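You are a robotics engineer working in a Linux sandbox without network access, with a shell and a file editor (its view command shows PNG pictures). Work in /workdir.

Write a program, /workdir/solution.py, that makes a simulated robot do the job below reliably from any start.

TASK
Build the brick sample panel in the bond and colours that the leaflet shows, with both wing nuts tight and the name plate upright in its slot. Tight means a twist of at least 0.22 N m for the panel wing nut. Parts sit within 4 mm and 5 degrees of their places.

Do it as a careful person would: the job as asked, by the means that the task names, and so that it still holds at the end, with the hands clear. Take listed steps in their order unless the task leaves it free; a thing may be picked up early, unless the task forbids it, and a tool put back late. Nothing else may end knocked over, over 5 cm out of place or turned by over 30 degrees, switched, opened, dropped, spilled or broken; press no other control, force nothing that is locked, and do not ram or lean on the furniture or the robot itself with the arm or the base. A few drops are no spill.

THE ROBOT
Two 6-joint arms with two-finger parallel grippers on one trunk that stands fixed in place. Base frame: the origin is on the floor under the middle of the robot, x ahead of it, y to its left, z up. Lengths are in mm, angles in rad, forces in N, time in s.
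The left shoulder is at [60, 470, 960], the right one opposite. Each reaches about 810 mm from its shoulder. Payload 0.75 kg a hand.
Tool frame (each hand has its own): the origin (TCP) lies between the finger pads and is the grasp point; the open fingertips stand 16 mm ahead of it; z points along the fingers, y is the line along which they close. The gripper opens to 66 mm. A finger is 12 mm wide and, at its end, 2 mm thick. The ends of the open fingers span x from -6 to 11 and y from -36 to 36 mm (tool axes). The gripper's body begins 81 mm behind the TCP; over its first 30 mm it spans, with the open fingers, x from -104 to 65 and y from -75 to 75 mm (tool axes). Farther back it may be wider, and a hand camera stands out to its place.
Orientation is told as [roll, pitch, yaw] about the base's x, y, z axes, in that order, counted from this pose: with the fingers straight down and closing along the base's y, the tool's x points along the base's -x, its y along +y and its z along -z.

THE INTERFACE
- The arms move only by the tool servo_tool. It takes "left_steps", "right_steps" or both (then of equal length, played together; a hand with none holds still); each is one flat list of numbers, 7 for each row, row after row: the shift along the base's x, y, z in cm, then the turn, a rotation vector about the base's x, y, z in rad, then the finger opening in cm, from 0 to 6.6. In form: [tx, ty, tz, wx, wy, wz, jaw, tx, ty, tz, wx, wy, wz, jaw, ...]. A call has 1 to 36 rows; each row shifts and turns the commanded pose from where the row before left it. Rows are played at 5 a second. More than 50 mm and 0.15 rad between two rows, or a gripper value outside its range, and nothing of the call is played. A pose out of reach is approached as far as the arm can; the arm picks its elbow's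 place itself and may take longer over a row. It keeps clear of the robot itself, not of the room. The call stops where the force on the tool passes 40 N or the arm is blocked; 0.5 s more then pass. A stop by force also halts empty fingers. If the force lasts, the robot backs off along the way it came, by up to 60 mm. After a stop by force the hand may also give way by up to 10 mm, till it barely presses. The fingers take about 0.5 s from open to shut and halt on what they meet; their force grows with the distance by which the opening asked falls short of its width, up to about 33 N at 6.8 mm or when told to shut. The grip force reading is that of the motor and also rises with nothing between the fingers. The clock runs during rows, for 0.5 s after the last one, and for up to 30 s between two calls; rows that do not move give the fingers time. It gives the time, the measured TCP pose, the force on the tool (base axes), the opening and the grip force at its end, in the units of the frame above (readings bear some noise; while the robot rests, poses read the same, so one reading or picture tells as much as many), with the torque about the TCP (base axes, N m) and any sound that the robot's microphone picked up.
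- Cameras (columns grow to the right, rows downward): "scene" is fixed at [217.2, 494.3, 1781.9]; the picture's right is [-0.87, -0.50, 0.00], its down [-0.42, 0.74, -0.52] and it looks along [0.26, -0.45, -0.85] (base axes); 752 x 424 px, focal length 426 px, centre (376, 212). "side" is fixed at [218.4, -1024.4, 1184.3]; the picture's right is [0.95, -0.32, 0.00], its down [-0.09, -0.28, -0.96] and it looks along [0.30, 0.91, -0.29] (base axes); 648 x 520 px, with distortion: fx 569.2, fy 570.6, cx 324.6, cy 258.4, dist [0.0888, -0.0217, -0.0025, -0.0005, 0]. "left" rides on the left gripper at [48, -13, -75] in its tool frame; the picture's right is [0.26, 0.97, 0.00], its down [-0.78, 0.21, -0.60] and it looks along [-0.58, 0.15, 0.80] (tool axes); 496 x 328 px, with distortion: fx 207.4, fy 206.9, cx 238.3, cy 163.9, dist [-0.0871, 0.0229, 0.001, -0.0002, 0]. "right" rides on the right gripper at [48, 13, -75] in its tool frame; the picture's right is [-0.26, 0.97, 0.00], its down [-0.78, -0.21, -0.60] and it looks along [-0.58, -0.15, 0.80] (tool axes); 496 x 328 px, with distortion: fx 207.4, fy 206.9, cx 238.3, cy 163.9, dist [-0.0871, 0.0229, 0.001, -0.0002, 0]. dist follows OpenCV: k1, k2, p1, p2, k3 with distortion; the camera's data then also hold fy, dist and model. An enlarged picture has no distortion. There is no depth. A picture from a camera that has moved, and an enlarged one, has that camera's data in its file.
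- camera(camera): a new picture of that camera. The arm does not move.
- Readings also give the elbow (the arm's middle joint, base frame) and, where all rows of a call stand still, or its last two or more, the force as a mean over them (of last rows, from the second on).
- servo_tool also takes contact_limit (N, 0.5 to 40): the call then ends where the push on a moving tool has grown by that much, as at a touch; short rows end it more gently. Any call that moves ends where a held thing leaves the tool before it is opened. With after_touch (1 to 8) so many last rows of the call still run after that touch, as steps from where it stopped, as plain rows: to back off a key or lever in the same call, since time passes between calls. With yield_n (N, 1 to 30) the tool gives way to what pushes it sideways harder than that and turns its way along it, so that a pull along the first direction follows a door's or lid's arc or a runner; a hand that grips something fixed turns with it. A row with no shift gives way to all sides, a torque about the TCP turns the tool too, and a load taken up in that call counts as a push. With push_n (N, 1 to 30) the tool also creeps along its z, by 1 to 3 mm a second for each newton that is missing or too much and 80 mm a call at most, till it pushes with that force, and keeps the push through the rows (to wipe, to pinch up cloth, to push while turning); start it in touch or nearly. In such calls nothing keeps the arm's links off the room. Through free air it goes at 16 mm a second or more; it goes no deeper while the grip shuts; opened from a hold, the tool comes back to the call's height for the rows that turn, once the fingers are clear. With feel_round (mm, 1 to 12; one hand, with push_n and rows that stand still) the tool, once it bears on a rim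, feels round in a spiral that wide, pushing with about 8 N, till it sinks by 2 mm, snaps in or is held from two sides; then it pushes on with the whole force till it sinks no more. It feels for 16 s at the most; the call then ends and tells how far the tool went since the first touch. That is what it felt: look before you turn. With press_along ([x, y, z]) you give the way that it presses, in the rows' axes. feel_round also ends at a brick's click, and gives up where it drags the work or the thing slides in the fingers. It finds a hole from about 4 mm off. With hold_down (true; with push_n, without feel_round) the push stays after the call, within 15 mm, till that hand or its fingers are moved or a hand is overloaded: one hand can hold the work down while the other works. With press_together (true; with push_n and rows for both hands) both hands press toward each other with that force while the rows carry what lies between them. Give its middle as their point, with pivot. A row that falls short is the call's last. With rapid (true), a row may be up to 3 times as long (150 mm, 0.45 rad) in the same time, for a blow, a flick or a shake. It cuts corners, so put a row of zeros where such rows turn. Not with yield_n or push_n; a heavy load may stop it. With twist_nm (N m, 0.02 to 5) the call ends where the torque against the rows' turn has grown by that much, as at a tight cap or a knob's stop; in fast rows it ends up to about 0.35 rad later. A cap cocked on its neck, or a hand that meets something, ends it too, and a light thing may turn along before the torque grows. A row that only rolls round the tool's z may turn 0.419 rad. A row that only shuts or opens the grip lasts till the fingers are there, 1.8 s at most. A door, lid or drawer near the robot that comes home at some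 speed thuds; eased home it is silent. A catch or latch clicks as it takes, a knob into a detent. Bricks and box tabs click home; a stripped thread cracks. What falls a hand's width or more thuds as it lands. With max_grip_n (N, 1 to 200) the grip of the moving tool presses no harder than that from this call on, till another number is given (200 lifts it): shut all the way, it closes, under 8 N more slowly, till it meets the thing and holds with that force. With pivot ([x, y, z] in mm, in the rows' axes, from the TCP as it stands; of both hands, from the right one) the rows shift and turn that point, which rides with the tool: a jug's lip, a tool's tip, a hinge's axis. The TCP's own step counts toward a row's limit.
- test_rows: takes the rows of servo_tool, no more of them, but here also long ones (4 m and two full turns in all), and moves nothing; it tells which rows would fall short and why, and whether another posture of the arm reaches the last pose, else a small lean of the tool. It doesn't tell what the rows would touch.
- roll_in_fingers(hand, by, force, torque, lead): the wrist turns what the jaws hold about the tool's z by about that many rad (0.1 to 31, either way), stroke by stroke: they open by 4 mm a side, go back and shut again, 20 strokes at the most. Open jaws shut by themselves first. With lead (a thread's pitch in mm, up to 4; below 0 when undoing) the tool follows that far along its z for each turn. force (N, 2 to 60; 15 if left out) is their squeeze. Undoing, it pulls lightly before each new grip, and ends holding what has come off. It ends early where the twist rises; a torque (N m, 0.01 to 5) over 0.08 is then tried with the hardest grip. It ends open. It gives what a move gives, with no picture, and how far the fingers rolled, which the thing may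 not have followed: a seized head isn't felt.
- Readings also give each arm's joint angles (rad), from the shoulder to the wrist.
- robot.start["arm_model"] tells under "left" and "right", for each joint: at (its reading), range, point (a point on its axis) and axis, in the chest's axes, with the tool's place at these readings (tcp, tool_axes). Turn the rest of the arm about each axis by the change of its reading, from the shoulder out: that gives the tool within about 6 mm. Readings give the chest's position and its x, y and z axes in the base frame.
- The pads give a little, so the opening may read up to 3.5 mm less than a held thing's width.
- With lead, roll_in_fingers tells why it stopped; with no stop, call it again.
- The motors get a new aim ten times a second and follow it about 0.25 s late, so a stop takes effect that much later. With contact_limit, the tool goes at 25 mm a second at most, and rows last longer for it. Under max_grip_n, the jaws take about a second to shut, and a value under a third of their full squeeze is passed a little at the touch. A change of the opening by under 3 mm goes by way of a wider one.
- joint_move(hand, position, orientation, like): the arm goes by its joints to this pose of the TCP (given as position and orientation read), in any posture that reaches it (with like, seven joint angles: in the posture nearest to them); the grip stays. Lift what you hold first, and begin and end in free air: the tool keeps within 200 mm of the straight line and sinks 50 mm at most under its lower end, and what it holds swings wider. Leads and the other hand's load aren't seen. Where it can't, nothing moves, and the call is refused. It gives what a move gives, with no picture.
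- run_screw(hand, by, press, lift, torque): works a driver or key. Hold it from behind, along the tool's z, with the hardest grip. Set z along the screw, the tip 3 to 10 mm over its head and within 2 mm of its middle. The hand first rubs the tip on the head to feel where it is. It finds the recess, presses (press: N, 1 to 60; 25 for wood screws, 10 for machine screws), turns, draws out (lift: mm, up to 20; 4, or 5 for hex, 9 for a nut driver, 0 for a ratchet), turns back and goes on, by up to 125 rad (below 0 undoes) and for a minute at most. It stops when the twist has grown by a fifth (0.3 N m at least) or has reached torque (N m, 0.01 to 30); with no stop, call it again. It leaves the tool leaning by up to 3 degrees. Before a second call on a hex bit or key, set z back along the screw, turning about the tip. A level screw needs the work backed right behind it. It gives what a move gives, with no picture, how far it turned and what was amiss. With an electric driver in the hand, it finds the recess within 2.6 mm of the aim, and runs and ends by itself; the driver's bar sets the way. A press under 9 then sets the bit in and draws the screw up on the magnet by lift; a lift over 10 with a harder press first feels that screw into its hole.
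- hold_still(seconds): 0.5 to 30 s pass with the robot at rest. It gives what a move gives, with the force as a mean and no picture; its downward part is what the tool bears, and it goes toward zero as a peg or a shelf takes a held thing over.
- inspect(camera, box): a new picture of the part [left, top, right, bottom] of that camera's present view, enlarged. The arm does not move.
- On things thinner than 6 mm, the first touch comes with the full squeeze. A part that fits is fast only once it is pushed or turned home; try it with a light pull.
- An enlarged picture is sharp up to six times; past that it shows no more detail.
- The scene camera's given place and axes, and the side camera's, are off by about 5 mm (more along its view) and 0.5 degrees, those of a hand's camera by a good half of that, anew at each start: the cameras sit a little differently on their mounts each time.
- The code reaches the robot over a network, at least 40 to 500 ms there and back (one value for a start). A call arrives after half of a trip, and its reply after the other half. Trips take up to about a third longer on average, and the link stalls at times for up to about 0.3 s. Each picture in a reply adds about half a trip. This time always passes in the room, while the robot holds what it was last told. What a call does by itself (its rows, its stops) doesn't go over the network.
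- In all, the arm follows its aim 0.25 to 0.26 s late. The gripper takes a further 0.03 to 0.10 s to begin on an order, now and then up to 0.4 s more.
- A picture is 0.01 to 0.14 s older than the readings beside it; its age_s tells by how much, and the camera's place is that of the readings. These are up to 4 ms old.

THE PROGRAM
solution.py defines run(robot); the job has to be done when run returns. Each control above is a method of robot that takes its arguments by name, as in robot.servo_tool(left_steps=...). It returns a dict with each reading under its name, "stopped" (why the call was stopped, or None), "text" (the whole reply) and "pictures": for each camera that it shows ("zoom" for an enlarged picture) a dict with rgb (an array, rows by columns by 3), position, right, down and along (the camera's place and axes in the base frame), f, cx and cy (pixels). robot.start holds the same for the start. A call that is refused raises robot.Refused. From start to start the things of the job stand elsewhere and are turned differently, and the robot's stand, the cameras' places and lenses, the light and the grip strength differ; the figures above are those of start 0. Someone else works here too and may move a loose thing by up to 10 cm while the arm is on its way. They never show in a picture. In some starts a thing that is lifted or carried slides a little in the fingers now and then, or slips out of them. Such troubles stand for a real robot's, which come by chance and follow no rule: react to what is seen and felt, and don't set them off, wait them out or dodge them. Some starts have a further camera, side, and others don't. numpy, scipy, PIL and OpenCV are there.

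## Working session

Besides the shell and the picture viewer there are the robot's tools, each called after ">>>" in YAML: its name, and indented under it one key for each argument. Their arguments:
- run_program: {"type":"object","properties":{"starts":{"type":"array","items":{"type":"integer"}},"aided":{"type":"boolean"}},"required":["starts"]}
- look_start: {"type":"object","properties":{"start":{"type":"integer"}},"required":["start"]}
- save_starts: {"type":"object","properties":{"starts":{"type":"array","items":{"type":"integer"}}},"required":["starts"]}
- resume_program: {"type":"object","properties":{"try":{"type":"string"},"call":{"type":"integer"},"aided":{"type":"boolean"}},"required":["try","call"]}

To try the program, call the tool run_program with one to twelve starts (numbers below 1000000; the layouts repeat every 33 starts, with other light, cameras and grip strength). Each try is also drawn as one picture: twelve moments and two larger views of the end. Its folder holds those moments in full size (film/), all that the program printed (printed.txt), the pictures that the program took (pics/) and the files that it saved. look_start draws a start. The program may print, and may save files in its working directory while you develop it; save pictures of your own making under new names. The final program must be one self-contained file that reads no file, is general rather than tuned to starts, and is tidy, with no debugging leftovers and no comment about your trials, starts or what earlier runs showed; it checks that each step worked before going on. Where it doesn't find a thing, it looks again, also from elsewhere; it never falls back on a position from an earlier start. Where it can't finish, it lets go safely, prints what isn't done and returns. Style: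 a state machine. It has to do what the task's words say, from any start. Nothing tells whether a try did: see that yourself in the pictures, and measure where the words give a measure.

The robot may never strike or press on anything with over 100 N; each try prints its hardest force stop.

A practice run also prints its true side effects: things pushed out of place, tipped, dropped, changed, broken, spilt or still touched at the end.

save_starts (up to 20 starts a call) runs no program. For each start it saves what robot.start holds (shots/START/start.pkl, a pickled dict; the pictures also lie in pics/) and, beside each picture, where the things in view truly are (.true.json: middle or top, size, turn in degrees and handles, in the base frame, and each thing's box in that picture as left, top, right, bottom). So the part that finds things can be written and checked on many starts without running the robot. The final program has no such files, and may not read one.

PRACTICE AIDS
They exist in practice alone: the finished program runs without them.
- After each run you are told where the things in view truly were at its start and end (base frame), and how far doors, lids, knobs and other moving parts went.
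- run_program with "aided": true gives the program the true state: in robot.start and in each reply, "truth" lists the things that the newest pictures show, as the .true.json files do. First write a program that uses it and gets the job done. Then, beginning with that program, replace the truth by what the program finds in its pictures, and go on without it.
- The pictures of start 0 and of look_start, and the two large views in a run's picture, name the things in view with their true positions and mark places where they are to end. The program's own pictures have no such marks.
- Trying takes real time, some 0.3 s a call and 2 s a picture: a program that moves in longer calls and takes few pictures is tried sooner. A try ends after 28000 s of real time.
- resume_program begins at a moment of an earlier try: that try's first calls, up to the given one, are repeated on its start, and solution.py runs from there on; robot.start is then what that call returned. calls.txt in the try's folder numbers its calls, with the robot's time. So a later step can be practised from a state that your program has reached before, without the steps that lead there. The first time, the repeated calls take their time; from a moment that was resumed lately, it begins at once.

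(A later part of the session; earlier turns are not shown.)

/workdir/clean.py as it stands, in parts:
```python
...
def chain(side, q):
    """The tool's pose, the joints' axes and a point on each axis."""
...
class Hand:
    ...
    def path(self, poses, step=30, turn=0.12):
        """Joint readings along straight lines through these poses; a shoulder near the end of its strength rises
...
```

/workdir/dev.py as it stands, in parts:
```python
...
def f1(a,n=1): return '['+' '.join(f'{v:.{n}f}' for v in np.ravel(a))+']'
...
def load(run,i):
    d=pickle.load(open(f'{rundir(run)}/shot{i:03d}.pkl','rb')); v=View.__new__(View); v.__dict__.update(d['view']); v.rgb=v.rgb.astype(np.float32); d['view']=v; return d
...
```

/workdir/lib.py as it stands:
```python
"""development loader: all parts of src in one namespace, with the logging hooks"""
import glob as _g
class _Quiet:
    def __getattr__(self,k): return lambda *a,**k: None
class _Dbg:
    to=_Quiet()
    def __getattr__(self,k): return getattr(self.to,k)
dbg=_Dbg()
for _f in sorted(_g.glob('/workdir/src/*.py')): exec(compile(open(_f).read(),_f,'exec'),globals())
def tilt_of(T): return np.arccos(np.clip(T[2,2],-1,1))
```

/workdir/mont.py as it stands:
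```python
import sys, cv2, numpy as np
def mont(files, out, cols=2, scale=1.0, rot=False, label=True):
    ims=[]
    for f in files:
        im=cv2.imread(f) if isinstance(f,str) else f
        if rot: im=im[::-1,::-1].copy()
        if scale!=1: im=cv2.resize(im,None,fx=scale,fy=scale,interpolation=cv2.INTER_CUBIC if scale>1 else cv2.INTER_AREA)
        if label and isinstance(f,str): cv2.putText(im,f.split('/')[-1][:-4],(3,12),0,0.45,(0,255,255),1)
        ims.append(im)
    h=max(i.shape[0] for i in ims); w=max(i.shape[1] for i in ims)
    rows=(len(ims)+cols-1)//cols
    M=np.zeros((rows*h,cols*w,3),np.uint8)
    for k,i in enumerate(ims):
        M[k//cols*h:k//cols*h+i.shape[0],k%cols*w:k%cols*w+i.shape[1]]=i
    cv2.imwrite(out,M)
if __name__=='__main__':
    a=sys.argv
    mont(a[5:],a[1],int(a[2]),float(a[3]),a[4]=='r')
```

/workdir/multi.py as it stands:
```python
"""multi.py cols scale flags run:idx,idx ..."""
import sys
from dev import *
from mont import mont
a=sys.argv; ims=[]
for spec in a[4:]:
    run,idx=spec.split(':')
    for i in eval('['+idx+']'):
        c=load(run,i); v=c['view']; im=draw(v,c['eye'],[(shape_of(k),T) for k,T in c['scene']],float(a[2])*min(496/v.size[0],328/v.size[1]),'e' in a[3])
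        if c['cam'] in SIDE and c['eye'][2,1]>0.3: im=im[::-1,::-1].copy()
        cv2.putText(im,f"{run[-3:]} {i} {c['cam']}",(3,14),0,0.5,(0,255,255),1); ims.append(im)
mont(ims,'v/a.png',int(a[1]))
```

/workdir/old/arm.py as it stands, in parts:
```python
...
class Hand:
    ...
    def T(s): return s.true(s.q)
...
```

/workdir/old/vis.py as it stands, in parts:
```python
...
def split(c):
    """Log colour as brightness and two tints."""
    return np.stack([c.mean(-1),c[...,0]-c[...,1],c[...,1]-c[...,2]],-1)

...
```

```bash
cd /workdir; ./lo 064_start141 455 510 200; echo; ./lo 064_start134 445 456 230; grep -n "" runs/064_start132/log.txt | sed -n 399,407p
```

```text
455:#337 593s shut right [477.6 -20.4 980.0] q [1.02 0.60 1.70 -2.27 0.95 0.95] F [0.5 0.7 -0.9] M [-0.15 0.24 0.00] gap 12.6 28.7
456:#340 596s look 121 left q0.61 n385 x1.6 hand[0.1 0.2 0.9][-0.1 0.0 0.1] rail[-0.5 0.4 0.2][-0.6 0.1 0.1] m0.64
457:#341 596s look 122 right q0.52 n236 x1.9 hand[-0.2 -0.6 -1.6][-0.1 0.2 -0.1] rail[0.2 0.1 -1.1][0.0 1.0 0.1] m0.54
458:#341 596s taken rail est [479.7 -19.8 979.9] yaw 0.1 tilt 1.3 | true [483 -23 979] 0.0 1
459:#341 596s STATE fit the rail on course 3
460:#345 606s look 123 left q0.60 n193 x1.4 hand[0.0 0.1 0.1][-0.0 0.1 0.1] rail[0.1 -0.8 -0.3][0.4 -0.7 -0.4] m0.60
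461:#346 606s look 124 scene q0.62 n465 x1.8 rail[-0.0 0.1 0.1][-0.0 -0.1 -0.0] m0.66
462:#346 606s holes [2.7 -0.5 25.0 -1.5 -0.3 36.5]
463:#350 610s look 125 left q0.59 n194 x0.8 hand[-0.1 0.0 -0.0][-0.0 0.0 0.0] rail[0.1 -0.2 -0.6][0.0 -0.1 -0.0] m0.61
464:#351 610s look 126 scene q0.63 n471 x1.8 rail[-0.1 -0.0 -0.4][0.1 0.0 -0.0] m0.69
465:#351 610s holes [1.8 -1.2 8.4 -0.7 -1.0 21.0]
466:#356 616s look 127 left q0.60 n201 x1.3 hand[0.2 0.3 -0.0][0.0 -0.0 0.0] rail[-0.3 0.5 -0.4][0.1 -0.2 0.0] m0.65
467:#356 616s holes [-0.6 -0.7 -6.7 0.3 -0.5 7.3]
468:#358 617s look 128 left q0.58 n203 x1.1 hand[-0.0 0.0 0.0][0.0 -0.0 -0.0] rail[0.4 -0.5 1.0][0.1 -0.3 -0.0] m0.64
469:#359 617s look 129 scene q0.61 n471 x0.9 rail[-0.2 0.1 0.2][-0.0 0.0 -0.0] m0.62
470:#359 617s holes [-0.5 0.1 -14.0 -0.2 0.1 -8.8]
471:#360 620s low right [614.1 -8.1 977.2] q [0.81 0.86 1.18 -2.29 0.62 0.85] F [1.5 0.8 -0.2] M [0.02 0.13 -0.02] gap 12.6 29.2
472:#360 620s  rail est [616.1 -7.8 977.9] yaw 0.2 tilt 0.2 | true [619 -11 977] 0.0 1
473:#362 624s TEXT ['stopped in row 7 (right hand): the force on the tool passed its limit at 40 N (the readings are from after the stop); the commanded pose is now the measured one']
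474:#364 625s STATE check the rail on course 3
475:#365 625s look 130 left q0.42 n222 x1.8 hand[-0.3 -0.5 0.3][-0.0 -0.0 -0.1]
476:#366 625s look 131 right q0.35 n163 x3.8 hand[-0.3 0.2 -0.6][0.0 0.1 0.1]
477:#366 625s fitted rail est [615.0 -7.0 940.5] yaw 0.2 tilt 2.9 | true [620 -11 949] 0.0 12
478:#366 625s rel [-1.1 -0.2 1.3] [-0.2 -3.1 0.1] 0.35
479:#366 625s MARK  real 785s
480:#366 625s STATE choose the half buff slip 1 of course 4
481:#366 625s STATE fetch the half buff slip 1 of course 4
482:#366 625s left lean 14.0
483:#366 625s right lean inf
484:#366 625s pick half buff right [530.1 -329.8 740.1] z [0.0 0.0 -1.0] skew 0.0
485:#367 629s TEXT ['stopped in row 6 (right hand): the force on the tool passed its limit at 40 N (the readings are from after the stop); the commanded pose is now the measured one']
497:lib.Trouble: the right hand has met something
499:#369 630s STATE recover the half buff slip 1 of course 4
500:#370 632s STATE survey the half buff slip 1 of course 4
501:#376 638s look 132 scene q0.55 n1017 x2.6
502:#376 638s size full red 15.22 7.8 0.59
503:#376 638s size half buff 13.8 8.7 0.39
504:#376 638s size half buff 9.38 5.72 0.34
505:#376 638s missing {} []
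506:#376 638s STATE choose the half buff slip 1 of course 4
507:#376 638s STATE fetch the half buff slip 1 of course 4
508:#376 638s left lean 12.0
509:#376 638s right lean inf
510:#376 638s pick half buff right [530.1 -329.9 740.0] z [0.0 0.0 -1.0] skew 0.0

445:#349 638s pick rail left [466.4 -12.0 739.8] z [0.0 -0.5 -0.9] skew 0.0
446:#351 643s look 116 left q0.67 n202 x1.5 hand[0.1 0.1 -0.4][-0.0 0.2 0.3]
447:#351 643s located rail [8.7]
448:#351 643s confirm 0.87 grey
449:#351 643s seen rail est [466.4 -12.9 746.3] yaw -0.3 tilt 0.1 | true [464 -10 746] 0.0 0
450:#353 645s look 117 left q0.66 n190 x1.8 hand[0.6 -0.7 1.0][-0.1 -0.2 -0.0]
451:#356 649s miss [2.7 1.1 1.2]
452:#357 650s TEXT ['stopped in row 1 (left hand): the force on the tool passed its limit at 40 N (the readings are from after the stop); the commanded pose is now the measured one']
453:#359 652s shut left [468.0 38.0 757.4] q [0.67 0.92 1.23 0.62 0.77 1.84] F [-4.4 2.7 -0.3] M [-0.12 -0.04 0.03] gap 26.9 22.8
454:#366 667s look 118 left q0.62 n299 x1.9 hand[-0.2 -0.0 0.9][-0.0 -0.0 -0.1] rail[-0.4 -0.1 2.6][-0.4 -0.1 0.1] m0.81
455:#367 667s look 119 right q0.57 n324 x1.2 hand[-0.1 -0.2 -0.6][-0.2 0.1 0.0] rail[0.2 -0.1 0.4][-0.4 -0.1 0.0] m0.56
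456:#368 667s look 120 scene q0.61 n730 x1.8 rail[0.3 -1.1 0.2][0.0 0.0 0.1] m0.65
399:#284 631s TROUBLE eep else 11))
400:    ~~~~~~~~~^^^^^^^^^^^^^^^^^^^^^^^^^^^^^^^^^^^^^^^^^^^^^^^^^^^^^^^^^^^^^^^^^^^^^^^^^^^^^^^^^^^^^^^^^^^^^^^^
401:  File "/workdir/src/65_handling.py", line 212, in hand_over
402:    jaw=jaw_for(thing,grip)+12; taker.travel(back(spot@grip,110),jaw); giver.travel(spot@given); taker.move(target(70)); thing.loosen(pad_doubt(given,2,1.5))
403:                                                                       ~~~~~~~~~~~~^^^^^^^^^^^^
404:  File "/workdir/src/50_hand.py", line 230, in travel
405:    if goal is None: raise Trouble(f'the {self.name} hand cannot reach a pose')
406:                     ^^^^^^^^^^^^^^^^^^^^^^^^^^^^^^^^^^^^^^^^^^^^^^^^^^^^^^^^^^
407:lib.Trouble: the left hand cannot reach a pose
```

```bash
cd /workdir; python3 multi.py 2 1.6 - 064_start141:128,130,131,132; sed -n 358,372p runs/064_start141/calls.txt | cut -c1-260
```

```text
358 617.6 s inspect
359 618.0 s inspect
360 619.8 s servo_tool
361 621.6 s servo_tool
362 623.6 s servo_tool
363 624.5 s joint_move
364 625.4 s joint_move
365 625.6 s inspect
366 626.1 s camera
367 628.6 s servo_tool
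368 629.5 s joint_move
369 630.4 s joint_move
370 631.9 s servo_tool
371 635.0 s servo_tool
372 638.4 s servo_tool
```

View /workdir/v/a.png

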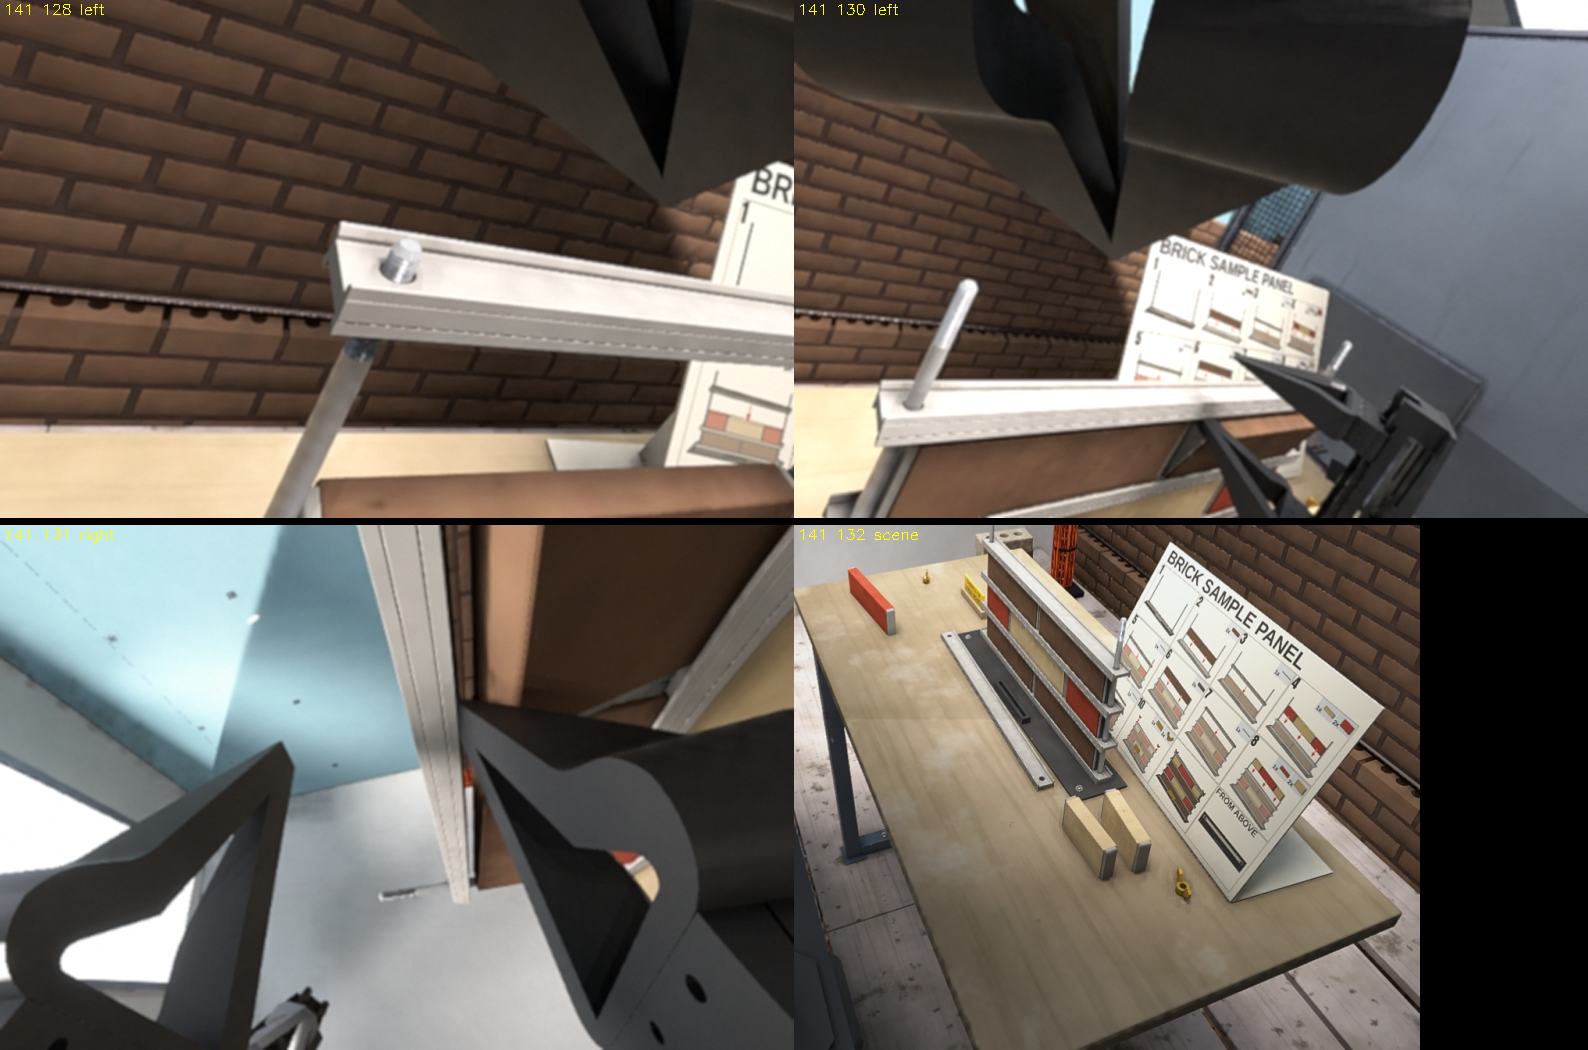

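```bash
cd /workdir; cat t39.py | head -40; python3 - <<'E'
import pickle,numpy as np
np.set_printoptions(precision=1,suppress=True,linewidth=200)
rec=pickle.load(open('runs/064_start141/rec.pkl','rb'))
print(type(rec),len(rec)); print(type(rec[360]), rec[360].keys() if isinstance(rec[360],dict) else [type(x) for x in rec[360]])
E
grep -n "rec" dev.py | head
```

```text
import re,glob
import numpy as np
for d in sorted(glob.glob('runs/05[0-6]*')):
    txt=open(d+'/log.txt').read(); o=[]
    for part in txt.split('STATE fit the rail')[1:]:
        H=[np.array(x.split(),float) for x in re.findall(r'holes \[(.*)\]',part.split('STATE')[0])]
        if len(H)<3: continue
        far=0 if H[0][2]<H[0][5] else 1; s=''; on=False
        for h in H[2:]:
            f,n=h[3*far:3*far+3],h[3-3*far:6-3*far]
            if not on: on=f[2]<-3.5; s+='F' if on else 'f'
            else: s+=' N' if n[2]<-3.5 else f' ({f[2]:.0f},{n[0]:.1f})'
        o.append(s)
    print(d[5:],' | '.join(o))
<class 'list'> 424
<class 'dict'> dict_keys(['h', 'start', 'goal', 'q', 'aim', 'd', 'touch', 'why', 'load', 'n', 'F', 'M', 'lag'])
3:np.set_printoptions(precision=2,suppress=True,linewidth=220)
6:    def __init__(s,n=0,pics=True): s.f=open('log.txt','w'); s.n=n; s.k=0; s.rec=[]; s.truth=None; s.t=0; s.pics=pics; s.t0=time.time(); s.pic=None; s.w=None
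26:    def played(s,h,start,qs,direction,touch,why):
27:        s.rec.append(dict(h=h.name,start=start,goal=qs[-1],q=h.q,aim=h.aim,d=direction,touch=touch,why=why,load=h.load,n=len(qs),F=h.reading('force'),M=h.reading('wrist_torque'),lag=h.lag.copy()))
39:    def close(s): pickle.dump(s.rec,open('rec.pkl','wb'))
90:        def __init__(s): s.n=0; s.t=0; s.truth=None; s.rec=[]; s.w=None; s.looks=0
```

```bash
cd /workdir; cat > t41.py <<'E'
"""withdrawal from the rails: end force and miss"""
from dev import *
import glob
for d in sorted(glob.glob('runs/05[68]*')+glob.glob('runs/06[4-9]*')+glob.glob('runs/07*')):
    if not os.path.exists(d+'/rec.pkl'): continue
    rec=pickle.load(open(d+'/rec.pkl','rb')); o=[]
    for a,b in zip(rec,rec[1:]):
        side=SIDE[a['h']]; T=chain(side,a['q'])[0]
        if a['load']==0.25 and b['load']==0 and a['h']==b['h'] and T[0,3]>570 and abs(T[2,2])<0.2:
            A,B,G=(chain(side,q)[0] for q in (b['start'],b['q'],b['goal']))
            o.append(f"z{T[2,3]:.0f} went {f1(B[:3,3]-A[:3,3],0)} miss {f1(B[:3,3]-G[:3,3],0)} F{f1(np.array(b['F']),0)}{'STOP' if b['why'] else ''}")
    print(d[5:]); print('   '+'\n   '.join(o))
E
python3 t41.py | tail -22; cat src/20_shapes.py | sed -n 1,152p | grep -n -i "finger\|RAIL\|LIP\|ROD" | cut -c1-220
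```

```text
   z972 went [-46 -19 -10] miss [0 -0 1] F[5 5 -3]
   z1012 went [-46 -18 -3] miss [1 -0 -2] F[5 4 -2]
064_start132
   z858 went [-47 -18 -11] miss [-0 -2 0] F[5 4 -5]
   z926 went [-47 -16 -13] miss [0 0 -2] F[5 5 -4]
   z982 went [-47 -20 -8] miss [0 -3 2] F[6 4 -3]
   z1019 went [-48 -17 -0] miss [-1 -1 -0] F[5 4 -2]
064_start134
   z868 went [-46 -16 -9] miss [1 1 2] F[5 6 -4]
   z917 went [-49 -16 -10] miss [-2 1 1] F[5 4 -4]
   z977 went [-46 -17 -10] miss [1 -0 0] F[4 6 -2]
   z1017 went [-46 -17 -1] miss [1 0 -1] F[4 5 -1]
064_start138
   z848 went [-45 -19 -9] miss [2 -2 1] F[4 5 -4]
   z912 went [-47 -20 -11] miss [0 -2 -1] F[4 4 -4]
   z976 went [-48 -18 -10] miss [-1 -0 1] F[4 5 -3]
   z1010 went [-48 -18 -0] miss [-1 0 -0] F[4 5 -2]
064_start141
   z852 went [-46 -17 -11] miss [1 0 -0] F[4 5 -5]
   z915 went [-47 -18 -12] miss [-0 -0 -2] F[4 5 -3]
   z974 went [-21 -5 -5] miss [26 12 6] F[-1 -1 -1]STOP
   z1015 went [-46 -19 0] miss [1 -1 1] F[4 5 -2]
4:FULL,HALF,SLIP_HEIGHT,SLIP_THICK=203.,101.5,57.,20.
5:RAIL_LENGTH,RAIL_WIDTH,WEB,LIP=444.6,27.,6.,3.5
6:ROD_Y,ROD_TOP,CHANNEL_FLOOR,FOOT_THICK=208.4,280.,14.,5.5
29:        self.hull(list(itertools.product(*zip(low,high))),paint)
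31:        for axis,i,j in itertools.product(range(3),(0,1),(0,1)):
53:        self.balls+=[[*centre,radius] for centre in itertools.product(*rows)]; return self
65:def slip_shape(colour,length):
66:    end=length/2; shape=Shape().box([-10,4.5-end,0],[10,end-4.5,SLIP_HEIGHT],colour,1.2,(0.7,1,0.7))
67:    shape.box([-8.8,-end,1],[8.8,5-end,SLIP_HEIGHT-1],'mortar',1.5,(0.5,0,0.5),[(1,1)])
68:    shape.box([-8.8,end-5,1],[8.8,end,SLIP_HEIGHT-1],'mortar',1.5,(0.5,0,0.5),[(1,0)])
69:    return shape.fill([-10,-end,0],[10,end,SLIP_HEIGHT],10)
70:def add_channel(shape,bottom,top,lips_below):
71:    """A rail's web with its lips."""
72:    end,side=RAIL_LENGTH/2,RAIL_WIDTH/2; shape.block([-side,-end,bottom],[side,end,top],'steel')
74:        for z,up,lip in ((top,1,LIP),(bottom,-1,LIP*lips_below)):
75:            if lip: shape.hull([[k*x,y,z+up*h] for x,h in ((11,0),(side,0),(side,lip),(side-1,lip),(11,2)) for y in (-end,end)],'steel')
76:            shape.edge([k*side,-end,z+up*lip],[k*side,end,z+up*lip],k*EX,up*EZ)
78:        for j in (-1,1): shape.edge([j*side,k*end,bottom-LIP*lips_below],[j*side,k*end,top+LIP],j*EX,k*EY)
80:def rail_shape():
81:    shape=add_channel(Shape(),LIP,LIP+WEB,True)
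82:    for k in (-1,1): shape.marking(circle([0,k*ROD_Y,LIP+WEB],4.5),'hole','steel',1.5)
83:    return shape.fill([-RAIL_WIDTH/2,-RAIL_LENGTH/2,0],[RAIL_WIDTH/2,RAIL_LENGTH/2,WEB+2*LIP],9)
92:        shape.post(0,k*ROD_Y,CHANNEL_FLOOR,ROD_TOP,4,'steel').marking(circle([-40.5,k*220,7],5),'steel','dark',0.6)
93:        shape.rim(np.array([0,k*ROD_Y,ROD_TOP]),3,1,0.5)
119:def finger_shape(k):
120:    """The finger on the tool's side k, with its pad at y = 0."""
141:    """The model of a kind of thing; a slip's kind is its size and colour, as in 'full red'."""
143:    if size in ('full','half'): return slip_shape(colour,FULL if size=='full' else HALF).done()
144:    makers={'rail':rail_shape,'base':base_shape,'table':table_shape,'leaflet':leaflet_shape,'plate':plate_shape,'nut':nut_shape,'gripper':gripper_shape,
146:        'finger -':lambda:finger_shape(-1),'finger +':lambda:finger_shape(1),
```

```bash
cd /workdir; python3 - <<'E'
from dev import *
rec=pickle.load(open('runs/064_start141/rec.pkl','rb'))
i=[k for k,r in enumerate(rec) if r['why'] and 'force' in r['why']][0]
for b in rec[i-1:i+4]:
    side=SIDE[b['h']]; A,B,G=(chain(side,q)[0] for q in (b['start'],b['q'],b['goal']))
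    print(b['h'],b['n'],A[:3,3],B[:3,3],G[:3,3],B[:3,2],B[:3,1],b['F'],b['M'],(b['why'] or '')[:30])
E
sed -n 119,132p src/20_shapes.py; ls runs/064_start141/film | head -20
```

```text
right 3 [ 616.64  -12.65 1007.43] [616.97 -13.99 974.35] [617.02 -12.94 975.79] [ 0.94  0.35 -0.02] [-0.02  0.01 -1.  ] [1.5, 0.8, -0.2] [0.02, 0.13, -0.02] 
right 9 [616.22 -13.5  973.64] [595.39 -18.71 968.98] [569.48 -31.19 963.36] [ 0.93  0.36 -0.01] [-0.01  0.01 -1.  ] [-0.9, -0.9, -0.9] [-0.05, 0.1, -0.17] stopped in row 7 (right hand):
right 30 [595.39 -18.71 968.98] [600.32 -42.63 956.99] [ 533.38 -336.42  857.76] [ 0.98  0.19 -0.11] [-0.14  0.17 -0.98] [0.0, 0.0, 0.3] [-0.04, 0.02, 0.11] stopped in row 6 (right hand):
right 3 [600.32 -42.63 956.99] [562.19 -49.61 962.01] [561.27 -50.42 960.86] [ 0.98  0.19 -0.11] [-0.14  0.17 -0.98] [4.9, 4.3, -2.8] [-0.03, 0.11, 0.1] 
right 11 [562.19 -49.61 962.01] [ 185.41 -170.67 1031.78] [ 184.37 -171.54 1033.08] [ 0.58  0.6  -0.54] [-0.81  0.36 -0.46] [-1.7, 2.8, 1.4] [-0.08, -0.09, -0.11] 
def finger_shape(k):
    """The finger on the tool's side k, with its pad at y = 0."""
    def section(z,x0,x1,inner,outer): return [[x0,k*inner,z],[x1,k*inner,z],[x1,k*outer,z],[x0,k*outer,z]]
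    tip,root=section(15.4,-1.7,8.5,-0.25,0.1),section(-20,-13.3,15.5,2.9,15.7)
    middle,knuckle=section(-36,-16,20,3,27),section(-50,-16,22,3,48)
    shape=Shape().hull(tip+root,'black').hull(root+middle,'black').hull(middle+knuckle,'black').hull(knuckle+section(-75,-16,22,3,48),'black')
    faces=np.array([[-1,0,0.15],[0,-k,0],[1,0,0.15],[0,k,0.48]])
    for i in range(4): shape.edge(tip[i],root[i],faces[i],faces[(i+1)%4])
    shape.edge(tip[0],tip[1],faces[1],EZ,0,2).edge(tip[2],tip[3],faces[3],EZ,0,2)
    for z,radius in ((14,2),(9,3),(2,4.5),(-7,6.5),(-18,9),(-32,13)):
        shape.balls+=[[3.5+x*max(0,9-0.22*z-radius),k*radius,z,radius] for x in (-1,1)]
    shape.balls+=[[3.5+x*(7-0.2*z),2*k,z,2] for z in range(-4,-50,-9) for x in (-1,1)]
    return shape.fill([-12,min(0,k*46),-70],[20,max(0,k*46),-38],15)
def gripper_shape():
00_0s.png
01_96s.png
02_157s.png
03_222s.png
04_310s.png
05_386s.png
06_529s.png
07_653s.png
08_896s.png
09_1235s.png
10_1369s.png
11_1569s.png
```

```bash
cd /workdir; cat src/76_nuts.py; ./lo 064_start132 959 1050 150 | grep -v " look "
```

```text
# A wing nut. No wrist gets above the rods, so a level hand swings round the rod, a quarter turn at a time,
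# with the wings in turn along its fingers and across them.
SWING_LEAN,SWING,SWING_JAW,PITCH,MOST_STROKES=87*DEG,45*DEG,58.,1.25,50
TWIST,SOFT_GRIP,FULL_GRIP=0.3,16.,200.
def bend_wrist(hand,way,jaw):
    """Takes the wrist through its straight posture, in the free air near the hand's home."""
    if hand.wrist!=way:
        q=np.array([0.25,-0.25,2.05,0,0.3*hand.wrist,0]); hand.travel(hand.pose_at(q),jaw)
        hand.play(list(np.linspace(hand.q,hand.q*[1,1,1,1,-1,1],5)[1:]))
    if hand.wrist!=way: raise Trouble(f'the {hand.name} wrist does not bend over')
def rod_foot(hand): return apply(hand.world.base.pose,[0,hand.side*ROD_Y,0])
def facing(hand): return azimuth_to(hand,rod_foot(hand))
def at_wings(hand,swing,height):
    """The level tool round a nut whose underside is at this height, with its pads above the rod's tip."""
    foot=rod_foot(hand)
    return tool_with(pointing(facing(hand)+swing,SWING_LEAN),[FINGERTIP[0],0,-2],np.r_[foot[:2],max(height+22,foot[2]+ROD_TOP+9.5)])
def nut_grips(leans): return [tool_with(pointing(azimuth,lean*DEG),FINGERTIP-7*EZ,17*EZ) for lean in leans for azimuth in (0,np.pi)]
def fallen_grips(nut):
    """Level grips across the wings of a nut that lies on its side, with the fingertips on the table; best from the wings' side."""
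    grips,wings=[],apply(nut.pose,17*EZ)
    for lean,roll in itertools.product(np.array([45,38,30,15,0,-20])*DEG,(0,np.pi)):
        depth=(wings[2]-TABLE_Z+0.5-5.4*abs(np.sin(lean)))/np.cos(lean)
        grips.append(inverse(nut.pose)@tool_with(pointing(yaw_of(nut.pose),lean,roll),FINGERTIP-depth*EZ,wings))
    return grips
def hub_grips():
    return [top_grip(HUB_HEIGHT,HUB_HEIGHT-2-5.4*abs(np.sin(tilt)),tilt,side) for tilt in np.array([25,-25,40,-40,0])*DEG for side in (1,-1)]

class NutStep(Step):
    def __init__(self,world,name):
        super().__init__(world,'nut',f'the {name} wing nut'); self.hand=world.hands[name]; self.tight,self.idle_twists=False,[]
    def seat(self): return self.world.base.pose@place(0,self.hand.side*ROD_Y,course_floor(len(COURSES)))
    def focus(self): return rod_foot(self.hand)+ROD_TOP*EZ,90
    def height(self): return self.part.pose[2,3]-self.seat()[2,3]
    def fetch(self):
        nearest=min(self.stock(),key=lambda nut:norm(nut.pose[:3,3]-shoulder(self.hand.side)))
        grips=[grip for grip in nut_grips((48,52,42,36,30)) if self.swing_in(grip)>0]
        self.part=fetch(self.hand,[nearest],grips,lambda hand:nut_grips((30,15,45,0))+hub_grips() if stands(nearest.pose) else fallen_grips(nearest))
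    def on_rod(self,swing,z,grip=None):
        """The tool's pose when the nut in this grip, or the one that is held, is upright at z over the rod's tip."""
        tip=rod_foot(self.hand)+ROD_TOP*EZ; T=place(*tip+z*EZ)@(inverse(self.part.local) if grip is None else grip)
        return turned(T,rz(facing(self.hand)+swing-np.arctan2(T[1,2],T[0,2])),tip)
    def swing_in(self,grip):
        """How far to each side the hand can swing round the rod in this grip."""
        for swing in np.arange(30,5,-5)*DEG:
            poses=[self.on_rod(swing,z,grip) for z in (20,-8)]+[back(self.on_rod(-swing,-8,grip),distance) for distance in (0,45)]
            if self.hand.room_at(poses,54)>2: return swing
        return 0.
    def fit(self):
        self.start_on_rod(); self.run_down()
    def start_on_rod(self):
        world,hand,nut=self.world,self.hand,self.part; tip=rod_foot(hand)+ROD_TOP*EZ
        swing=self.swing_in(inverse(nut.local)); dbg.say('swing',swing/DEG)
        watch(hand.other,[tip,tip+30*EZ],tip+[-130,-170*hand.side,50],room_needed(hand,[self.on_rod(k*swing,z) for k in (-1,1) for z in (0,60)]))
        hand.travel(self.on_rod(swing,20)); nut.loosen(pad_doubt(inverse(nut.local),2,5)); self.look(); dbg.say('nut',nut.pose[:3,3]-tip,tilt_of(nut.pose)/DEG,nut.match)
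        for _ in range(4):
            hand.settle(self.on_rod(swing,4),[nut.local[:3,3]],0.7,3); self.look(); dbg.say('nut',nut.pose[:3,3]-tip,tilt_of(nut.pose)/DEG,nut.match); hand.settle(self.on_rod(swing,3),[nut.local[:3,3]],0.7,2)
            hand.move(self.on_rod(swing,-9),step=3,touch=True); nut.loosen(pad_doubt(inverse(nut.local),1,3)); self.look(); dbg.say('nut',nut.pose[:3,3]-tip,tilt_of(nut.pose)/DEG,nut.match)
            if nut.pose[2,3]<tip[2]-1.5 and norm(nut.pose[:2,3]-tip[:2])<2.5: break
        else: raise Trouble('the wing nut does not go on its rod')
        hand.move(self.on_rod(-swing,-9),touch=True); dbg.state(hand,'turned')
        let_go(hand,place(*tip-6*EZ,yaw_of(nut.pose)),doubt_of((0.3,0.3,1.5),(1,1,6)),world.base)
        hand.grip(54); hand.move(back(hand.pose,45),step=15,touch=True); self.look(); dbg.say('nut',nut.pose[:3,3]-tip,tilt_of(nut.pose)/DEG,nut.match)
    def run_down(self):
        """Spins the nut down till it stalls, and then turns it on slowly till its twist is felt."""
        hand,nut=self.hand,self.part; stalled=self.tight=False
        hand.other.travel(home(hand.other)); bend_wrist(hand,-1,SWING_JAW)
        hand.travel(back(at_wings(hand,0,nut.pose[2,3]+5),60),SWING_JAW); self.find_nut(); hand.move(at_wings(hand,0,nut.pose[2,3]),step=20)
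        for number in range(MOST_STROKES):
            if stalled:
                self.tight=self.tighten(); hand.grip(SWING_JAW,2,max_grip_n=FULL_GRIP); self.find_nut(); stalled=False
                if self.tight: break
            else:
                stalled=not self.spin(); hand.play([hand.q]*2+self.arc(SWING),SWING_JAW,max_grip_n=FULL_GRIP)
                if stalled or number%8==7:
                    lag=self.find_nut(); stalled=lag>10*DEG or stalled and self.height()<3
        hand.move(back(hand.pose,60),step=20); bend_wrist(hand,1,SWING_JAW)
    def swing(self): return wrap(np.arctan2(*self.hand.pose[1::-1,2])-facing(self.hand))
    def wings(self):
        """A swing at which the wings lie along the fingers."""
        return yaw_of(self.part.pose)+np.pi/2-facing(self.hand)
    def joints_at(self,swing): return self.hand.joints_for(at_wings(self.hand,swing,self.part.pose[2,3]))
    def arc(self,end,turn=0.135):
        qs=list(map(self.joints_at,np.linspace(self.swing(),end,int(abs(end-self.swing())/turn)+2)[1:]))
        if any(q is None for q in qs): raise Trouble(f'the {self.hand.name} hand cannot swing round the rod')
        return qs
    def twist(self): return self.hand.reading('wrist_torque')[2]
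    def note_turn(self,turn):
        self.part.put(self.part.pose@place(0,0,turn*PITCH/2/np.pi,turn),doubt_of((0.2,0.2,0.5),(0.3,0.3,5)),self.world.base)
    def spin(self):
        """One quick stroke; tells whether the nut has followed. Along the wings a soft grip limits the twist, across them the pads slip."""
        hand=self.hand; square=wrap(self.wings()-25*DEG,np.pi/2)+25*DEG; along=abs(wrap(self.wings()-square,np.pi))<np.pi/4
        if abs(self.swing()-min(square,SWING))>5*DEG: hand.play(self.arc(min(square,SWING)))
        dbg.say('start',self.swing()/DEG,square/DEG,along,(hand.pose-at_wings(hand,self.swing(),self.part.pose[2,3]))[:3,3],np.array(hand.reading('wrist_torque'))*100)
        aims=[hand.aim]*2+hand.aims(self.arc(-SWING))[0][1:]
        most=TWIST if along or self.height()>1.2 else TWIST/2
        why=hand.send(aims+aims[-1:],[0]*(len(aims)+1),twist_nm=most,max_grip_n=SOFT_GRIP if along else FULL_GRIP); dbg.state(hand,f'end at {self.swing()/DEG:.0f} {why}')
        if hand.gap<1:
            self.find()
            raise Trouble(f'the fingers have missed {self.name}')
        self.note_turn(self.swing()-square); followed=not why and (hand.gap<WING_THICK-0.15 if along else hand.gap>33)
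        if followed: self.idle_twists.append(self.twist())
        return followed
    def tighten(self):
        """One stroke in small steps, in which the squeeze, too, turns the nut onward; tells whether the nut's twist was felt."""
        hand=self.hand; step=8*DEG; idle=np.median(self.idle_twists or [0.15])
        wide=next((swing for swing in (55*DEG,50*DEG) if all(self.joints_at(k*(swing+DEG)) is not None for k in (-1,1))),SWING)
        wings=(self.wings()+wide-step)%np.pi-wide+step; start=min(wings,wide); along=wings-start<55*DEG
        hand.play(self.arc(start)); hand.grip(0,max_grip_n=SOFT_GRIP if along else FULL_GRIP); dbg.state(hand,f'tighten {wings/DEG:.0f} {start/DEG:.0f} {idle}')
        for swing in np.linspace(start,-wide,int((start+wide)/step)+2)[1:]:
            hand.play(self.arc(swing,0.05),touch=True); dbg.state(hand,f'at {self.swing()/DEG:.0f}')
            if self.twist()-idle>TWIST: break
        self.note_turn(self.swing()-start-(wings-start)*(hand.gap<WING_THICK+4))
        return self.twist()-idle>TWIST
    def find_nut(self):
        """Looks at the nut on its rod; gives the angle by which it is not where the hand has turned it."""
        world,hand,nut=self.world,self.hand,self.part; yaw=yaw_of(nut.pose); doubt=doubt_of((0.2,0.2,0.8),(0.3,0.3,5))
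        poses=[place(*rod_foot(hand)[:2],max(nut.pose[2,3],self.seat()[2,3]),yaw+turn) for turn in np.arange(0,180,15)*DEG]
        nut.put(poses[0],doubt/2,world.base); world.locate(nut,poses,doubt,{hand.name:world.picture(hand.name)})
        dbg.say('height',self.height(),'lag',wrap(yaw_of(nut.pose)-yaw,np.pi)/DEG,nut.match); dbg.true(nut)
        return abs(wrap(yaw_of(nut.pose)-yaw,np.pi))
    def check(self): return self.tight and self.height()<3.5
    def passable(self): return self.tight
    def mend(self): self.run_down()
959:#821 1717s pick nut left [616.4 402.1 740.0] z [0.7 0.0 -0.7] skew 0.0
961:#823 1720s located nut [5.4]
962:#823 1720s confirm 0.54 yellow
963:#823 1720s seen nut est [616.0 402.8 751.3] yaw 25.5 tilt 0.0
965:#830 1730s miss [-0.7 -0.1 0.5]
966:#831 1732s shut left [613.2 400.6 765.1] q [0.33 0.77 1.70 -1.64 0.52 2.24] F [-2.0 0.3 1.5] M [-0.06 0.05 0.00] gap 38.8 32.9
967:#832 1734s STATE fit the left wing nut
968:#832 1734s swing 15.0
971:#836 1741s nut [-0.2 -0.1 19.6] 0.67 0.42
973:#841 1747s REOPENED left 0.26 0.54
975:#841 1747s nut [0.3 0.4 3.3] 0.15 0.44
978:#844 1750s nut [0.9 1.6 -1.0] 1.09 0.39
981:#849 1756s nut [-0.3 0.1 5.0] 0.2 0.38
984:#854 1762s nut [1.1 0.5 -0.9] 0.4 0.44
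987:#859 1767s nut [0.1 0.8 3.4] 0.17 0.42
990:#864 1774s nut [1.5 0.7 -0.7] 0.48 0.43
993:#868 1778s nut [1.0 0.3 3.4] 0.05 0.41
996:#873 1784s nut [-0.0 -1.1 -1.3] 0.25 0.42
1009:lib.Trouble: the wing nut does not go on its rod
1011:#873 1784s STATE recover the left wing nut
1012:#873 1784s STATE choose the left wing nut
1013:#873 1784s STATE fit the left wing nut
1014:#873 1784s swing 20.0
1017:#876 1787s nut [1.8 -1.4 20.2] 1.4 0.4
1020:#881 1793s nut [0.1 2.0 2.5] 0.36 0.42
1023:#886 1799s nut [0.5 -0.0 -0.4] 0.51 0.43
1026:#891 1804s nut [0.6 -0.1 12.5] 0.81 0.41
1029:#896 1811s nut [0.2 -0.7 -5.8] 1.09 0.38
1030:#897 1815s turned left [668.5 152.3 1038.8] q [0.41 0.76 0.70 0.35 0.92 -0.47] F [-8.5 3.4 -0.2] M [0.04 -0.04 0.05] gap 38.8 33.1
1033:#901 1818s nut [-0.2 -0.2 -6.4] 0.73 0.5
1035:#906 1832s located nut [4.4]
1036:#906 1832s height 6.67 lag 1.48 0.44
1037:#906 1832s  nut est [671.1 150.6 1024.6] yaw -45.5 tilt 0.1
1038:#908 1837s start -17.17 -17.92 False [2.8 2.7 1.1] [3.0 4.0 10.0]
1039:#909 1839s end at -45 None left [672.5 147.6 1039.4] q [0.26 0.90 0.84 -1.58 -1.05 1.50] F [-4.4 -0.2 -0.2] M [-0.18 -0.07 0.18] gap 35.7 32.8
1040:#910 1843s start 45.11 44.89 True [0.8 0.8 1.3] [0.0 4.0 -13.0]
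1041:#911 1850s end at -45 None left [672.6 147.7 1038.8] q [0.26 0.90 0.84 -1.59 -1.04 1.51] F [-0.3 -1.5 1.5] M [-0.09 -0.03 0.15] gap 3.0 17.3
1042:#912 1854s start 44.7 44.95 False [-0.4 -0.6 -0.2] [0.0 0.0 -11.0]
1043:#913 1859s end at -45 None left [672.9 148.9 1039.2] q [0.25 0.90 0.84 -1.57 -1.05 1.51] F [-3.6 -0.7 0.6] M [-0.14 0.10 0.19] gap 35.9 32.3
1044:#914 1863s start 45.09 45.05 True [1.1 0.5 1.2] [3.0 2.0 -13.0]
1045:#915 1870s end at -45 None left [672.8 148.2 1038.5] q [0.26 0.90 0.85 -1.58 -1.04 1.50] F [-3.1 -0.1 1.5] M [-0.10 -0.10 0.15] gap 3.1 17.3
1046:#916 1874s start 44.67 45.27 False [-0.6 -0.5 -0.7] [1.0 -3.0 -10.0]
1047:#917 1879s end at -45 None left [673.0 150.0 1037.7] q [0.25 0.90 0.85 -1.58 -1.05 1.51] F [-3.5 -0.9 0.5] M [-0.11 0.13 0.18] gap 36.3 32.5
1048:#918 1883s start 45.09 45.03 True [-0.7 0.5 -1.2] [3.0 -1.0 -8.0]
1049:#919 1890s end at -45 None left [672.7 148.7 1037.1] q [0.25 0.90 0.84 -1.58 -1.05 1.49] F [-3.7 -0.4 0.7] M [-0.08 -0.04 0.15] gap 3.0 17.2
1050:#920 1894s start 44.82 44.88 False [-0.5 -0.3 -0.6] [2.0 -2.0 -7.0]
```

```bash
cd /workdir; cat > t42.py <<'E'
"""nut starts"""
import re,glob,sys
for d in sorted(sum((glob.glob(f'runs/{a}*') for a in sys.argv[1:]),[])):
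    try: txt=open(d+'/log.txt').read()
    except: continue
    o=[]
    for part in re.split(r'STATE fit the (?=\w+ wing)',txt)[1:]:
        H=re.findall(r's nut \[(.*?)\] ',part.split('STATE')[0].split(' turned ')[0])
        o.append(part[0]+' '+' '.join(f'({h})' for h in H[2::2]))
    if o: print(d[5:],' | '.join(o))
E
python3 t42.py 05 064
```

```text
051_start21 r (0.1 -0.5 -6.5) | l (-0.4 0.7 -5.9)
052_start22 r (-0.3 -0.7 -5.7) | l (0.1 -0.6 -7.0)
053_start23 r (1.6 0.0 -4.7) | l (-0.0 0.1 -6.0)
054_start24 r (-0.3 0.1 -6.8) | l (1.1 0.8 -7.2)
054_start25 r (1.5 0.9 -2.9) | l (0.6 -0.5 -7.0)
056_start103 r (0.4 0.2 -6.2) | l (1.0 -0.9 -7.2)
056_start111 r (1.0 -0.7 -6.1) | l (0.4 -0.2 -7.6)
056_start115 r (1.2 0.3 -6.2) | l (-0.1 -0.4 -7.4)
058_start135 r (0.2 -0.7 -5.9) | l (1.2 0.2 -6.2)
058_start142 r (0.9 -0.0 -6.2) | l (1.0 0.6 -6.9)
064_start132 r (0.6 -0.5 -6.6) | l (0.9 1.6 -1.0) (1.1 0.5 -0.9) (1.5 0.7 -0.7) (-0.0 -1.1 -1.3) | l (0.5 -0.0 -0.4) (0.2 -0.7 -5.8)
064_start134 r (0.8 0.4 -2.2) | l (3.1 -0.9 -0.9) (0.1 -0.2 -6.2)
064_start141 r (0.9 -0.6 -5.6) | l (1.2 0.3 -6.7)
```

```bash
cd /workdir; ./lo 064_start132 968 996 150 | grep " look " | cut -c1-150 | head -14; i=$(./lo 064_start132 976 976 | sed 's/.*look \([0-9]*\).*/\1/'); echo $i; python3 multi.py 2 1.3 e 064_start132:$i,$((i+1)),$((i+4)),$((i+12))
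```

```text
969:#835 1741s look 257 right q0.43 n157 x1.1 hand[-0.8 0.5 -0.3][0.3 0.5 -0.0] nut[0.1 -0.1 -0.2][0.2 0.5 -0.1] m0.27
970:#836 1741s look 258 left q0.49 n125 x1.2 hand[0.5 -0.2 -0.9][-0.1 -0.0 0.1] nut[-0.3 -0.1 0.2][0.1 -0.1 0.2] m0.42
972:#840 1747s look 259 right q0.43 n150 x0.8 hand[-0.0 -0.2 0.3][0.0 0.0 -0.0] nut[0.2 -0.2 0.5][-0.0 0.1 -0.1] m0.25
974:#841 1747s look 260 left q0.54 n150 x1.2 hand[0.1 0.1 -2.8][0.0 0.3 -0.0] nut[0.0 0.1 -2.8][0.1 0.3 0.0] m0.44
976:#843 1750s look 261 right q0.47 n135 x1.4 hand[-0.1 -0.1 0.1][-0.0 0.0 0.0] nut[0.2 0.2 1.8][-0.2 -0.6 -0.1] m0.39
977:#844 1750s look 262 left q0.53 n147 x1.4 hand[-0.7 -0.4 0.3][0.2 0.0 0.0] nut[-0.4 -0.3 -0.0][0.1 0.3 -0.0] m0.38
979:#848 1756s look 263 right q0.45 n148 x1.1 hand[0.1 -0.2 -0.1][-0.0 0.0 -0.0] nut[0.2 -0.0 1.1][-0.1 -0.1 -0.0] m0.24
980:#849 1756s look 264 left q0.51 n148 x1.3 hand[0.3 -0.0 0.2][-0.2 -0.0 -0.0] nut[0.1 -0.1 0.1][-0.1 0.1 -0.0] m0.38
982:#853 1762s look 265 right q0.46 n139 x0.7 hand[-0.1 0.0 0.0][0.0 0.0 0.0] nut[-0.6 0.3 0.1][0.0 0.2 -0.2] m0.35
983:#854 1762s look 266 left q0.56 n148 x1.0 hand[0.0 0.6 -0.2][0.1 0.1 0.0] nut[0.4 0.5 -0.3][0.1 0.3 -0.0] m0.44
985:#858 1767s look 267 right q0.42 n151 x0.9 hand[-0.0 -0.1 0.0][-0.0 0.0 0.0] nut[-0.0 0.2 -0.4][0.0 0.1 0.1] m0.28
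986:#859 1767s look 268 left q0.53 n148 x0.8 hand[-0.1 0.3 -0.2][0.1 0.1 -0.0] nut[0.1 0.3 -0.2][0.0 0.0 0.0] m0.42
988:#863 1774s look 269 right q0.44 n134 x1.5 hand[-0.0 -0.0 1.0][0.1 -0.0 -0.0] nut[0.2 0.1 1.8][0.1 0.9 -0.0] m0.37
989:#864 1774s look 270 left q0.57 n148 x1.3 hand[-0.1 -0.8 1.2][-0.2 -0.1 -0.0] nut[-0.5 -0.8 0.3][-0.2 -0.7 -0.1] m0.43
261
```

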